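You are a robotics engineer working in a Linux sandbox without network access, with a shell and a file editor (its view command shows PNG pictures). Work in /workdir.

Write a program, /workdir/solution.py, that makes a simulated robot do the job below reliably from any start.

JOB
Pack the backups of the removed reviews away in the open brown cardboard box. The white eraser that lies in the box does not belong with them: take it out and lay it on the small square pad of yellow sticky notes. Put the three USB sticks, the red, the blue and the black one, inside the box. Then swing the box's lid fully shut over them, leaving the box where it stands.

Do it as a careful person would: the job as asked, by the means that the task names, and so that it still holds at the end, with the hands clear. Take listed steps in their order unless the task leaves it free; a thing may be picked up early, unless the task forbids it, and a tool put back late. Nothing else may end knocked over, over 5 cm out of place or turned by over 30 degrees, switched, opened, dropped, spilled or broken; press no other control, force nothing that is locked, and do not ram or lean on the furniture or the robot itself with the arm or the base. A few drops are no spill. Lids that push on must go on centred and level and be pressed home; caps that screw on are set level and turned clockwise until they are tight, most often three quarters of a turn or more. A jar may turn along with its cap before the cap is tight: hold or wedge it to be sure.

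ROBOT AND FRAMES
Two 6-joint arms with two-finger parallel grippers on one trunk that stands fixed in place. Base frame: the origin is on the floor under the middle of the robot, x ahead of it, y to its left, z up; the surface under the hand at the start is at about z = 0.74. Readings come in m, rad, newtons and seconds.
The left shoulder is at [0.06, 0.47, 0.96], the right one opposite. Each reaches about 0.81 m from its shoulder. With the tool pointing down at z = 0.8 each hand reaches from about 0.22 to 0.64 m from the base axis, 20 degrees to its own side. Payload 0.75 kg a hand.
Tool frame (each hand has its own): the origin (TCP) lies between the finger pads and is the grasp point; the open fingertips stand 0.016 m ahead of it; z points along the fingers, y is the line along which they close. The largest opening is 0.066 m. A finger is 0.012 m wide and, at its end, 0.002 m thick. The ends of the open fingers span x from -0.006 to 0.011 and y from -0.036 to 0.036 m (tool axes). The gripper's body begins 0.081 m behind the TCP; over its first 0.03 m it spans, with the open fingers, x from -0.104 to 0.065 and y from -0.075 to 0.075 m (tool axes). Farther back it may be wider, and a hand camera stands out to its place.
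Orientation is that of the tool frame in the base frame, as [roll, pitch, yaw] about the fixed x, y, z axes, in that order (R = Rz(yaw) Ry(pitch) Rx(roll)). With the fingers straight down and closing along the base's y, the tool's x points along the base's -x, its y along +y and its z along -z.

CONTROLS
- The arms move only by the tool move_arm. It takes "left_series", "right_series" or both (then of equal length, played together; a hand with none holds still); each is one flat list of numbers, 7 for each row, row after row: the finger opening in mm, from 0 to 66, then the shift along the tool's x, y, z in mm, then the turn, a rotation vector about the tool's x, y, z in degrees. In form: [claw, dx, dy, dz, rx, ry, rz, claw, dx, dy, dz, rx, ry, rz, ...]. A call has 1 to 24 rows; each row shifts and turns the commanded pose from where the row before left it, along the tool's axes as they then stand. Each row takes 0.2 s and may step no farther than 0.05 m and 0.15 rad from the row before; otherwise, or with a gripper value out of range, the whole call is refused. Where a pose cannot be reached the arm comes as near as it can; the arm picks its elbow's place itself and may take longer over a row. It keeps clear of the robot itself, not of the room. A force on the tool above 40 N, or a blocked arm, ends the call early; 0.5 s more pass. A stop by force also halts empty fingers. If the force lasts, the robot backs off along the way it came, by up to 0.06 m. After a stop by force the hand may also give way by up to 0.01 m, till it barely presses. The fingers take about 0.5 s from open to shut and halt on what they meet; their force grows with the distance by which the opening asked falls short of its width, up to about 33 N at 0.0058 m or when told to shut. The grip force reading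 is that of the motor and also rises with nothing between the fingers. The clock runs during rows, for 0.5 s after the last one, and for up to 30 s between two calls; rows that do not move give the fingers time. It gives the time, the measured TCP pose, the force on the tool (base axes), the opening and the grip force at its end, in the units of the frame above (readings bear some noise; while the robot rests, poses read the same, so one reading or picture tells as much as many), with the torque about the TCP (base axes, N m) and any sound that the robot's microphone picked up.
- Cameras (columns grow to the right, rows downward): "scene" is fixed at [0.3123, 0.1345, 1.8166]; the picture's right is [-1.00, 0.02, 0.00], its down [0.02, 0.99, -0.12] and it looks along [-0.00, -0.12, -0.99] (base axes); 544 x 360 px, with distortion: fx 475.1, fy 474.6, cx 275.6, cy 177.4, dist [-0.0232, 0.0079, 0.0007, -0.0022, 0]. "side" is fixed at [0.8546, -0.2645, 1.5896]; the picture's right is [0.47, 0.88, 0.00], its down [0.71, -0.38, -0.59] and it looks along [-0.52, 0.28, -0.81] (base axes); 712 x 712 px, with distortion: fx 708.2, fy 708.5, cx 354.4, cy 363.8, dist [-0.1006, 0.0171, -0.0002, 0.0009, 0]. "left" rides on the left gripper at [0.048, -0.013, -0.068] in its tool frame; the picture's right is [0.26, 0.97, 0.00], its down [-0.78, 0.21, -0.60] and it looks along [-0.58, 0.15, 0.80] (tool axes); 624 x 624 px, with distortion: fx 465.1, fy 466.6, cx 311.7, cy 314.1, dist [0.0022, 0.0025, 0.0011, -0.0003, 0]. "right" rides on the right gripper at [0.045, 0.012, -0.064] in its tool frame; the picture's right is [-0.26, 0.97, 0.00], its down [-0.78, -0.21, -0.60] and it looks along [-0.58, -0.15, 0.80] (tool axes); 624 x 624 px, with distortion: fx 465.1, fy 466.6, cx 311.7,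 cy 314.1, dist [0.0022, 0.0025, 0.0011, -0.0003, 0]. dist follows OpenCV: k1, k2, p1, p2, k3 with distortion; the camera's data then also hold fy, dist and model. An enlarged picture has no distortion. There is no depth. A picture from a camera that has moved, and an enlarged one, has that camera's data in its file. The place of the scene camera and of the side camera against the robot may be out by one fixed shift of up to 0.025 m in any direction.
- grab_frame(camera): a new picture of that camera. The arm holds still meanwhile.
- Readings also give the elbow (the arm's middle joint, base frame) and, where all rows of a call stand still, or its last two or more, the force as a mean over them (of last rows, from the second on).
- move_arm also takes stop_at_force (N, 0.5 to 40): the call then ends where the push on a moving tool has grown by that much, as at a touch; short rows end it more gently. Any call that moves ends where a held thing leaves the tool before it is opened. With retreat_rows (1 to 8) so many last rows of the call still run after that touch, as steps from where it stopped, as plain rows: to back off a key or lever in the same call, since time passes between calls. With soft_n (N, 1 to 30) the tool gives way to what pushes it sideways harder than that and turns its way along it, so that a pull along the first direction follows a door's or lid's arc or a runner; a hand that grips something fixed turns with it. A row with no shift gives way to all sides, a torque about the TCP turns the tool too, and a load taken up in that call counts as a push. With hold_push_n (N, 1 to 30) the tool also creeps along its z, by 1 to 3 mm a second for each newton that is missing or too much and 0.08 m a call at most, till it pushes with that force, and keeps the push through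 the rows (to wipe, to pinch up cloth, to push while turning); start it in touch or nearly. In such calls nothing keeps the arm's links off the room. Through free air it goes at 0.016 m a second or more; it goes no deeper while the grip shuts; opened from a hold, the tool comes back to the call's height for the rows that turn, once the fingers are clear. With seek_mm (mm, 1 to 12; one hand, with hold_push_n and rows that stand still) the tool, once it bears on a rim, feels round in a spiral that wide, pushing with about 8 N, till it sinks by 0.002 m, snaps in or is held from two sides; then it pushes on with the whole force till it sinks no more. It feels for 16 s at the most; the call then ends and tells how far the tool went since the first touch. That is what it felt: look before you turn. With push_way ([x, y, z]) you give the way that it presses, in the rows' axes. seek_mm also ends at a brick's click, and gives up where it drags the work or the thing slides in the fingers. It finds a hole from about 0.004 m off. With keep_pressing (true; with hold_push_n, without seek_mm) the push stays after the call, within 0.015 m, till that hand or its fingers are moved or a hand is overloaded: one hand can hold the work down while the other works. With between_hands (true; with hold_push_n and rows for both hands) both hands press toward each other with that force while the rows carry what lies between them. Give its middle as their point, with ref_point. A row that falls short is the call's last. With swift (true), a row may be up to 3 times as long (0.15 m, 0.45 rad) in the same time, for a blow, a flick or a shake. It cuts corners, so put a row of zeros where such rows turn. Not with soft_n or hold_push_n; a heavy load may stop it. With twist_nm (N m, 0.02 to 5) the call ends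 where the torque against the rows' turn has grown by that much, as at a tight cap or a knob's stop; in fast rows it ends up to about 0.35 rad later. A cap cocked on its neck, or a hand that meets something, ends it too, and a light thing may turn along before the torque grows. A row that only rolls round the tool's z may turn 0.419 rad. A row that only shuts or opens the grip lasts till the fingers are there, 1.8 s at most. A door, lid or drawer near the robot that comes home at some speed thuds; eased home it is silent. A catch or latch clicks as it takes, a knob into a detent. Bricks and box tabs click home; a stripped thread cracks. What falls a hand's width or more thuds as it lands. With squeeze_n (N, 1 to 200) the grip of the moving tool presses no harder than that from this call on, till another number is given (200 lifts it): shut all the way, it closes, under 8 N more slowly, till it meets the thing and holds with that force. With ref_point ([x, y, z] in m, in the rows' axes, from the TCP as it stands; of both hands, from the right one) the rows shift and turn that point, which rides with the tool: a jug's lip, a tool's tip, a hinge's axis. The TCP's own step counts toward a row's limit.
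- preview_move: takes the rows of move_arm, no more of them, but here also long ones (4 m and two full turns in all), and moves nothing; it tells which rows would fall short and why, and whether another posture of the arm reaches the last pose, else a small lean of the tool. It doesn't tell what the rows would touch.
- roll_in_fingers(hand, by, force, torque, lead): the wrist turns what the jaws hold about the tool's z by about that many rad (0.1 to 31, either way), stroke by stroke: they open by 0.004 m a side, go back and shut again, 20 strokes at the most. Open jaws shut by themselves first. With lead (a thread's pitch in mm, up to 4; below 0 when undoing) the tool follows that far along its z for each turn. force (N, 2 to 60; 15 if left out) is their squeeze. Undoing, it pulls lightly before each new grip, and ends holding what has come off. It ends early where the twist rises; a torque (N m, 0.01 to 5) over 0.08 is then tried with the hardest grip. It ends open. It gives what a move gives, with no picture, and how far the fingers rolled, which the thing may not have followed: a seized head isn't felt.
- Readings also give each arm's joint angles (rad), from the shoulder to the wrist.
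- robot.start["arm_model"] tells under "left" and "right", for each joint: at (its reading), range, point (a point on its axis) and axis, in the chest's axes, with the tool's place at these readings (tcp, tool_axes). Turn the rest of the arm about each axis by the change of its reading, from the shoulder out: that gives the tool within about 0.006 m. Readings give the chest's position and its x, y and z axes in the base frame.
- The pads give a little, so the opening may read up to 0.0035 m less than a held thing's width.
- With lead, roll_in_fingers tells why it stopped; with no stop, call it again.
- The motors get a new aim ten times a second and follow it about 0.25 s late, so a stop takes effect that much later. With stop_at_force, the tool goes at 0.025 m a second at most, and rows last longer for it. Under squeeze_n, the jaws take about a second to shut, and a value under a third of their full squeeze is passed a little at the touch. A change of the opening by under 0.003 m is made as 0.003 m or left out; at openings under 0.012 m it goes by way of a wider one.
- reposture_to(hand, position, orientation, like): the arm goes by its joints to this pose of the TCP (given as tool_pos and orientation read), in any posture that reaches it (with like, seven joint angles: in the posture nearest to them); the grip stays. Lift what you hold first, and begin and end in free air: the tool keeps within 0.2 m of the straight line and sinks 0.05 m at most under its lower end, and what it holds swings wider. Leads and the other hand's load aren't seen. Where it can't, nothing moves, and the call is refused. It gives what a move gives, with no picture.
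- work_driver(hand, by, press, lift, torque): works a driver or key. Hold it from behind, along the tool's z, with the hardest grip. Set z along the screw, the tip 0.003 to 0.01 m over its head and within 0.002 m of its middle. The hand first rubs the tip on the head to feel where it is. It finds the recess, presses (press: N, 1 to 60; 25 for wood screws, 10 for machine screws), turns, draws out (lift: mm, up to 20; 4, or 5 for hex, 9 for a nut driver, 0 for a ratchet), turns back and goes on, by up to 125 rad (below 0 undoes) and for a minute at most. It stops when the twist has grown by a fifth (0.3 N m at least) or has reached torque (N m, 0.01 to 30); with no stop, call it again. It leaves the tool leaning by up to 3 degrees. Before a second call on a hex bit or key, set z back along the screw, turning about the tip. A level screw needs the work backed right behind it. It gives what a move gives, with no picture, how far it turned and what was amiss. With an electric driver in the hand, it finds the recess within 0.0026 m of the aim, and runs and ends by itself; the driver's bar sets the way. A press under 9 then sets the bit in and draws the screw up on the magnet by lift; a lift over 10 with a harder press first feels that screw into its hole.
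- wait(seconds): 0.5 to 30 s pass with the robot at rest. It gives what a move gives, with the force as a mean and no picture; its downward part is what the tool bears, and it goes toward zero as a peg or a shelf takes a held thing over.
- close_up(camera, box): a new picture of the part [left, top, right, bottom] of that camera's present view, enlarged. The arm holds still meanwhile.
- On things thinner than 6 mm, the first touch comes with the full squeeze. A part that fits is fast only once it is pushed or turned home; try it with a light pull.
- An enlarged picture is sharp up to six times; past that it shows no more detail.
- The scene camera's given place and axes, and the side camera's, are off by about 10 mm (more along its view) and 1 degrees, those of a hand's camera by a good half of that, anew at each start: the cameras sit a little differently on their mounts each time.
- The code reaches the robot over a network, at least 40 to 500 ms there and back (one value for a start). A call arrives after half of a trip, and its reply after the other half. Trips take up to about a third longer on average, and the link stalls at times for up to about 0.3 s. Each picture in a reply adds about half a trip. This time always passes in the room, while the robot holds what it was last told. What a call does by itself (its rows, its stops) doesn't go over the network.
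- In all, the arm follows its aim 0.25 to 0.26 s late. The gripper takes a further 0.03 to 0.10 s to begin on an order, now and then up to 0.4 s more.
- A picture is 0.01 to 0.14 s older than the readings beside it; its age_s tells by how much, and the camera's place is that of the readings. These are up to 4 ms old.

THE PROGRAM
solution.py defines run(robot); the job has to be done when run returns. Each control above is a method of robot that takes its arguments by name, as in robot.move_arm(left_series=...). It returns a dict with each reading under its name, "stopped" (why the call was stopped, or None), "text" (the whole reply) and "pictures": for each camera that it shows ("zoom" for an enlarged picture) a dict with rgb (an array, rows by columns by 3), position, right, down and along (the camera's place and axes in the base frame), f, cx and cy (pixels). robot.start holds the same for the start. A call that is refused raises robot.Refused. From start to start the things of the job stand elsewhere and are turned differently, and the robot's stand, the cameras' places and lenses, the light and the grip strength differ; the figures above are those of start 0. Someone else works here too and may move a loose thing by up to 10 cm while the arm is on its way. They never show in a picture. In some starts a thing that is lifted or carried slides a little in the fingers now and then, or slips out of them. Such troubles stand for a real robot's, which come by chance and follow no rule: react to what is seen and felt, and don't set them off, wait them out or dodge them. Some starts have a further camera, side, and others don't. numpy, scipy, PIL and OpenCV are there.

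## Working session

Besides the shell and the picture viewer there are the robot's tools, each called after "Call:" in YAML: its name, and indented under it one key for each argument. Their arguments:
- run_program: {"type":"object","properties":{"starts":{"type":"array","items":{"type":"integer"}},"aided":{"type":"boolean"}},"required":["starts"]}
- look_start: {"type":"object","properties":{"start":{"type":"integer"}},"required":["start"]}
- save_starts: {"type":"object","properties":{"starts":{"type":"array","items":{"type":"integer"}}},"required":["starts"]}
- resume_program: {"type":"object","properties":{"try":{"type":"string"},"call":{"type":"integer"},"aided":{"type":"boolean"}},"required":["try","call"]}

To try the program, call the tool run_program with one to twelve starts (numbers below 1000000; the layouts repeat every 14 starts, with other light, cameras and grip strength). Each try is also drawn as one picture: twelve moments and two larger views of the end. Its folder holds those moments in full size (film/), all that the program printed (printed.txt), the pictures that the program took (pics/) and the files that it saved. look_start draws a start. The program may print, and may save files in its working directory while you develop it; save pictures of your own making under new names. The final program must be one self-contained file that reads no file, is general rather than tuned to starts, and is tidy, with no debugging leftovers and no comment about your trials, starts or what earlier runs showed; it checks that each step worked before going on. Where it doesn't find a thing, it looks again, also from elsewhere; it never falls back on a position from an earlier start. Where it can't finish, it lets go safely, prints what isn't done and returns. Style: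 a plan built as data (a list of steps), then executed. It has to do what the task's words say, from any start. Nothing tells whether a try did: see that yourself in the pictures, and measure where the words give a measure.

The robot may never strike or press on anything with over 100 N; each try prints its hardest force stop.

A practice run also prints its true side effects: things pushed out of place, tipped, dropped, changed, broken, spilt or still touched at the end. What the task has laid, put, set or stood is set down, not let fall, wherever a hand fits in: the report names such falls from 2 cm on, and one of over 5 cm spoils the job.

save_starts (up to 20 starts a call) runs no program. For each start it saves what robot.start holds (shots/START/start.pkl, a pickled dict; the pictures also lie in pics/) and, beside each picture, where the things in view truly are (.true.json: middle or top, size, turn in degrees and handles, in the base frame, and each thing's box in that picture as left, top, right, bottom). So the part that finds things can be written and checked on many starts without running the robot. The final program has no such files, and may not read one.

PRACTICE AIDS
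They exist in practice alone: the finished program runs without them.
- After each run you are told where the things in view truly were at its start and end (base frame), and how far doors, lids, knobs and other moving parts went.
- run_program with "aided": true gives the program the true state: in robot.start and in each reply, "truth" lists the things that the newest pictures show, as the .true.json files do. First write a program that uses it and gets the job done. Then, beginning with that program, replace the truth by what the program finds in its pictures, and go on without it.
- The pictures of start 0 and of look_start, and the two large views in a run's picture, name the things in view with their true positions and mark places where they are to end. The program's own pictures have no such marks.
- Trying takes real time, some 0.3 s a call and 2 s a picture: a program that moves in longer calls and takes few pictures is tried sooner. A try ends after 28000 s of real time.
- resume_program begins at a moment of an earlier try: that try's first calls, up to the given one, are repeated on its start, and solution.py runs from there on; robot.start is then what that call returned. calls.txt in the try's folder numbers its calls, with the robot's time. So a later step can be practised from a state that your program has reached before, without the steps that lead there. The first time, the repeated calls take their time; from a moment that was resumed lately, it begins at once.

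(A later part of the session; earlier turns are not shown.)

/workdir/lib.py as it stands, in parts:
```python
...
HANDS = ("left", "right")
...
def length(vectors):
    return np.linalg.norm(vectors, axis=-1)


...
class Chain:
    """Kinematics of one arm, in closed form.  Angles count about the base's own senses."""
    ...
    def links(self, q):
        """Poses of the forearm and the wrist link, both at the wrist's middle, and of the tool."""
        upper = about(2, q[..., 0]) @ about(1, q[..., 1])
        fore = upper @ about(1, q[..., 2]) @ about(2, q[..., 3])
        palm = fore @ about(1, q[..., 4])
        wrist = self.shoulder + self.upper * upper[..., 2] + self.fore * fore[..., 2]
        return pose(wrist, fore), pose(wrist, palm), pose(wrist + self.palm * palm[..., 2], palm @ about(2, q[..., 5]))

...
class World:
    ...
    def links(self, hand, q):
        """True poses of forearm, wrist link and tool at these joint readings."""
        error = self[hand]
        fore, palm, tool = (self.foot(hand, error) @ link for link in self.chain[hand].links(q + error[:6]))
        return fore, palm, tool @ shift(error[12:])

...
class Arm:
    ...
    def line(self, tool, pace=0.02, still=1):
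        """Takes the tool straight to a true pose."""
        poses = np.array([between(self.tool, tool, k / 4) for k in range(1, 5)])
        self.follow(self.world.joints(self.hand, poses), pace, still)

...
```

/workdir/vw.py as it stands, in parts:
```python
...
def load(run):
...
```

```bash
cd /workdir && grep -v '^\.$' runs/011_start15/printed.txt | grep -v 'stops so far\|settle\|path' | cut -c1-170 | sed -n '20,200p' | grep -v "touch\|check box\|fuse .* box"; python3 vw.py runs/011_start15 v/a.png 5 380 $(ls runs/011_start15/pics/*.png | sed 's/.*\///; s/_.*//' | sed 's/^0*//' | awk '$1>=30 && $1<=62 || $1>=170' | head -20)
```

```text
[25]     eraser [0.4272 0.0291 4.3495 0.004 ] sd [0.0058 0.0056 0.0255 0.0005]
[25]     red stick [0.4231 0.2001 6.2957 0.    ] sd [0.0056 0.0057 0.0339 0.0005]
[25]     blue stick [ 0.3153 -0.0821  1.6422  0.    ] sd [0.0062 0.0057 0.0342 0.0005]
[25]     black stick [ 0.4678 -0.1371 21.0204 -0.    ] sd [0.0064 0.0058 0.0167 0.0005]
[25] ===== lay the eraser on the pad
[25] route left 10.0 0.0 [0.0068 0.0082 0.0681 1.    ] [0.1656 0.2656 0.0773 0.1062]
[25] put eraser left pad [-0.0921 -0.0027 -0.     -0.2577  0.0152 -0.1072  0.0126  0.0015  0.0101] [0.0068 0.0082 0.0681 1.    ]
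[33] fuse left eraser 55 63 1.0
[33] strayed 0.003857806405714498
[42] fuse left eraser 53 65 0.3
[42] strayed 0.0003330637409924629
[53] down [ 0.7 -1.6  1.7] [-8.2  9.4  4.8]
[54] gripped 0.0208
[57] grip eraser 68 74 0.5 [ 0.0015  0.0002 -0.0003  0.0066 -0.0249 -0.0059]
[57] down [ 0.     -0.     -1.7344  0.0008 -0.0006 -0.      0.      0.    ] [0.1657 0.2659 0.0787 0.1055]
[62] grip eraser 36 38 0.2 [-0.0001 -0.0002  0.0002 -0.001  -0.0139  0.0074]
[62] fuse left pad 30 31 3.7
[71] down [0.5 0.2 0.1] [ 2.5 -0.5  5.7]
[75] fuse left eraser 49 56 0.0
[75] laid 0.0006091356697941284
[75] fuse left pad 49 74 0.0
[75] ===== put the red stick in the box
[75] route left 0.8 0.8 [0.0369 0.1342 0.0683 0.0581] [0.0191 0.0263 0.0697 0.0982]
[75] put red stick left box [-0.2194  0.0002  0.      0.0001  0.1031 -0.0075  0.03   -0.0001  0.0005] [0.0369 0.1342 0.0683 0.0581]
[80] fuse left red stick 54 62 3.4
[80] strayed 0.008217927262057542
[90] fuse left red stick 34 63 1.9
[90] strayed 0.0002789641832362889
[98] down [-2.3  1.2  1.9] [-11.4   8.2   7.9]
[100] gripped 0.0168
[102] grip red stick 40 46 7.4 [-0.002   0.0001  0.0024 -0.0265 -0.1222  0.0324]
[102] down [-0.0246 -0.0013 -1.6003 -0.0479 -0.0365 -0.0022  0.0012  0.    ] [0.0178 0.0314 0.0696 0.094 ]
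[108] grip red stick 40 49 0.4 [-0.     -0.0003  0.0005 -0.0024  0.0061 -0.005 ]
[121] down [0.1 0.1 2. ] [ 2.7 -3.2  3.9]
[126] fuse left red stick 48 62 0.3
[126] laid 0.00015836590365001505
[126] ===== put the blue stick in the box
[126] route right 3.2 9.7 [0.0239 0.0184 0.0408 1.    ] [0.0092 0.0043 0.0532 0.0101]
[126] route left 5.4 2.5 [0.0303 0.014  0.0214 1.    ] [0.0144 0.024  0.0711 0.0161]
[126] put blue stick left box [-0.6516 -0.0044 -0.     -0.2793 -0.1883  0.0167  0.0299 -0.0081 -0.0067] [0.0303 0.014  0.0214 1.    ]
[139] fuse left blue stick 57 65 3.7
[139] strayed 0.004558253512867492
[149] fuse left blue stick 57 68 1.1
[149] strayed 4.564658544467832e-05
[157] down [-0.1 -1.5  3.5] [-1.9  1.2  8.5]
[158] gripped 0.0172
[161] grip blue stick 35 44 9.8 [ 0.002   0.0009  0.0042 -0.0001 -0.0482  0.0374]
[161] down [ 0.0232 -0.0092 -1.2146  0.1153  0.0032 -0.007   0.0006  0.    ] [0.0152 0.0241 0.0749 0.0152]
[171] grip blue stick 35 45 0.3 [ 0.0001 -0.0003 -0.0006  0.0045  0.0029 -0.0033]
[181] down [-0.4  0.8 -1.6] [-12.7  15.3   6.8]
[186] fuse left blue stick 51 58 0.2
[186] laid 0.0011241355095986231
[186] ===== put the black stick in the box
[186] route right 2.5 13.2 [0.0406 0.0221 0.0318 0.0888] [ 0.0139  0.0052  0.0611 -0.0013]
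[186] route left 286.8 5.9 [ 0.0001 -0.0147  0.0656  0.0516] [ 0.0216  0.0208  0.0759 -0.0002]
[186] relay right 2.0 4.6 18.7 [ 0.355  -0.1107 -1.1064  0.    ]
[206] mount right 107 [ 0.0022 -0.0091 -0.0006 -0.0055 -0.0001  0.0027]
[219] put black stick right box [-0.7186 -0.0021  0.     -0.0392 -0.4188  0.0384  0.0299 -0.009  -0.0178] [0.0405 0.0168 0.0273 0.0889]
[226] fuse right black stick 37 62 1.6
[226] strayed 0.002154362144785606
[233] fuse right black stick 32 54 1.3
[233] strayed 0.002749025942183591
[238] down [1.1 0.5 3.6] [-13.7 -12.1  18.4]
[240] gripped 0.017
[242] grip black stick 27 47 1.6 [ 0.0018 -0.0005  0.0011  0.0002 -0.0796 -0.0034]
[242] down [ 0.009  -0.0059 -2.1106  0.2543 -0.0749 -0.0032 -0.0036  0.    ] [ 0.0118  0.008   0.0571 -0.0016]
[251] grip black stick 10 39 10.0 [-0.005  -0.0008  0.0028  0.0172 -0.1224 -0.0392]
[264] down [ 0.2 -0.7  3.2] [-16.  -23.1   7.1]
[269] fuse right black stick 26 62 0.5
[269] fuse right black stick 27 62 0.1
[269] laid None
[282] fuse left black stick 21 56 0.1
put the black stick in the box: the black stick was not found
[349] fuse left black stick 26 58 0.1
[355] fuse left black stick 34 65 0.4
[355] ===== see that the three sticks are in the box
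[358] fuse left red stick 39 68 0.8
[358] fuse left blue stick 48 66 57.0
[358] fuse left blue stick 47 64 0.1
[358] fuse left black stick 36 62 0.8
[358] ===== shut the lid
[358] lid right 2.0828910748237615 [ 0.0047  0.1095 -1.7577 -0.0116 -0.3585 -0.1983 -0.2396]
[375] TEXT ['heard: thud']
[377] down [1.8 2.  4.3] [17.1 21.5 10. ]
[384] lid True 2.1035703433374238 0.3854675254149403
[388] lid True 1.858253943266142 0.2659213515390131
[388] ===== see that the eraser is on the pad
[394] fuse left pad 70 75 0.8
[394] fuse left eraser 50 50 0.1
[394] ===== take the hands clear
Done: the eraser is on the pad, the sticks are in the box and the lid is shut.
```

View /workdir/v/a.png

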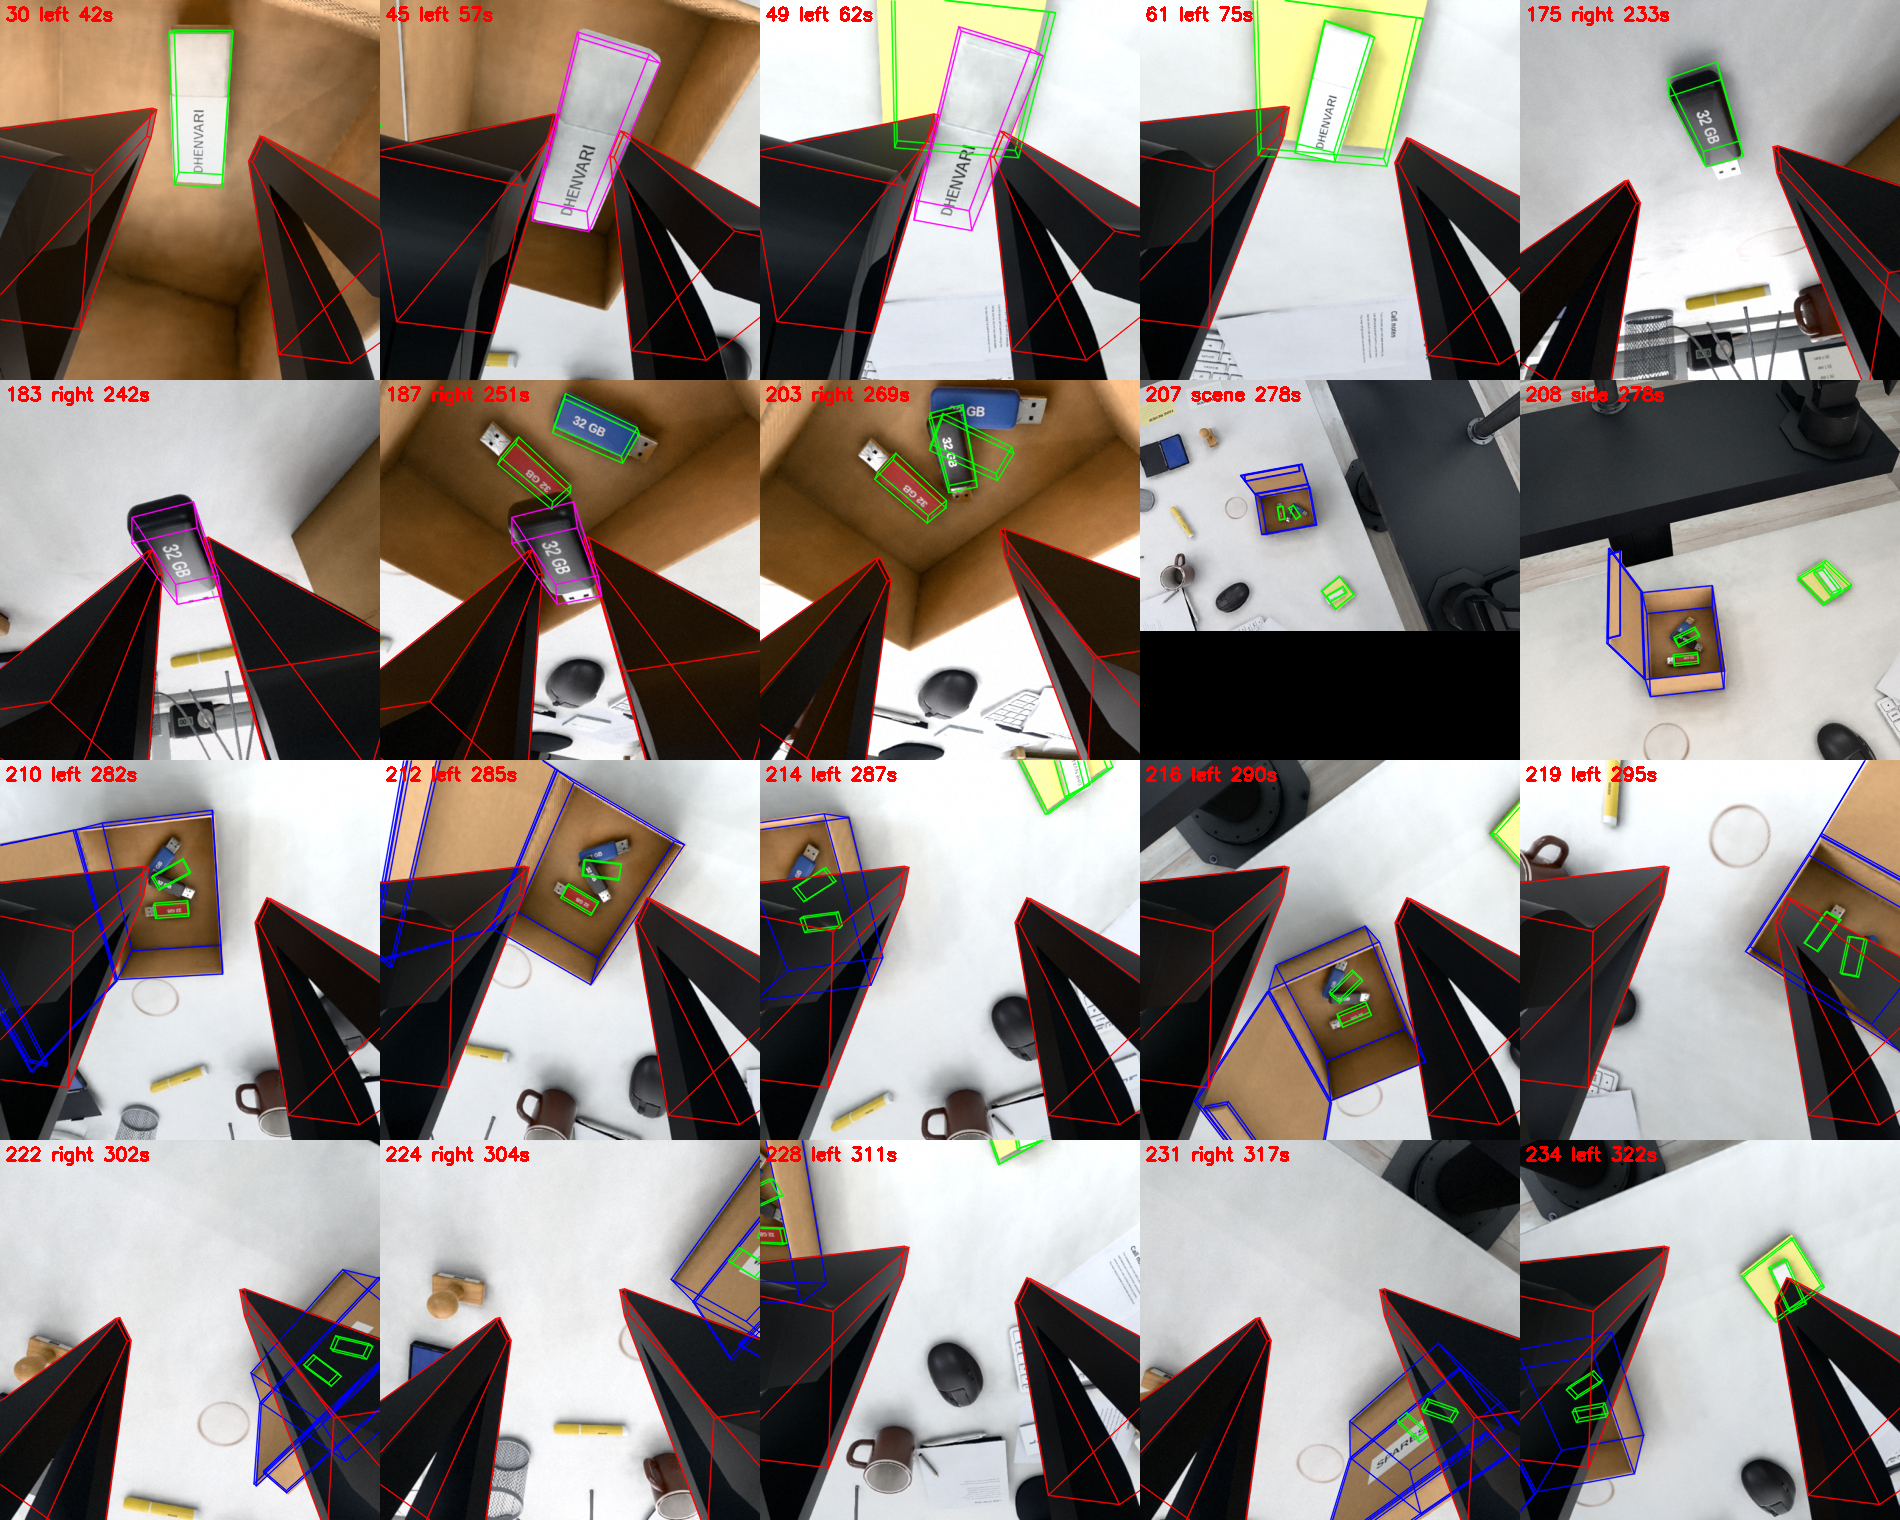

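```bash
cd /workdir && cat > fr.py <<'E'
from lib import *
import glob,sys
st=pickle.load(open('shots/22/start.pkl','rb'))
C={h:Chain(st,h) for h in HANDS}
def plot(pts,xr,yr,title):
    im=np.full((400,450,3),255,np.uint8);f=lambda x,y:(int((x-xr[0])/(xr[1]-xr[0])*430+10),int(390-(y-yr[0])/(yr[1]-yr[0])*380))
    for y in np.arange(yr[0],yr[1]+1,10):cv2.line(im,f(xr[0],y),f(xr[1],y),(200,200,200) if y else (0,0,0));cv2.putText(im,'%d'%y,f(xr[0],y),0,.35,(0,0,0))
    for x in np.arange(np.ceil(xr[0]*2)/2,xr[1],.5):cv2.line(im,f(x,yr[0]),f(x,yr[1]),(200,200,200));cv2.putText(im,'%.1f'%x,f(x,yr[0]),0,.35,(0,0,0))
    for x,y,c in pts:cv2.circle(im,f(x,y),2,c,-1)
    cv2.putText(im,title,(150,15),0,.5,(0,0,0));return im
PT=[[] for _ in range(8)]
for f in sorted(sum((glob.glob(a+'/moves.pkl') for a in sys.argv[1:]),[])):
    M=pickle.load(open(f,'rb'))
    for h in HANDS:
        m=[x for x in M if x[0]==h]
        if len(m)<3: continue
        qc=np.array([x[1] for x in m]);q=np.array([x[2] for x in m]);F=np.array([x[6] for x in m])
        dq=np.diff(q,axis=0);q=q[1:];qc=qc[1:];F=F[1:]
        fore,palm,tool=C[h].links(q);hi=tool[:,2,3]>0.775
        rad=np.c_[np.cos(q[:,0]),np.sin(q[:,0]),0*q[:,0]]
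        pz=(palm[:,:3,2]*rad).sum(1)
        g3=np.sin(q[:,1]+q[:,2])+0.25*pz;g2=np.sin(q[:,1])*1.5+g3
        G=[g2,g2,q[:,2],q[:,2],q[:,2],q[:,2]]
        for j in range(6):
            for k in np.flatnonzero((np.abs(dq[:,j])>0.015)&hi):
                PT[j].append((G[j][k],(qc-q)[k,j]*1000,((0,0,255) if h=='left' else (0,160,255)) if dq[k,j]>0 else ((255,0,0) if h=='left' else (200,200,0))))
        for k in np.flatnonzero(hi):
            c=(0,0,255) if tool[k,2,3]<.95 else (255,0,0)
            PT[6].append((q[k,2],length(F[k,:2]),c));PT[7].append((q[k,2],F[k,2],c))
ims=[plot(PT[j],(0,2.7),(-50,50),'j%d'%j) for j in range(8)]
cv2.imwrite('v/a.png',np.vstack([np.hstack(ims[:4]),np.hstack(ims[4:])]))
E
python3 fr.py 'runs/01[01]*'
```

```text
(no output)
```

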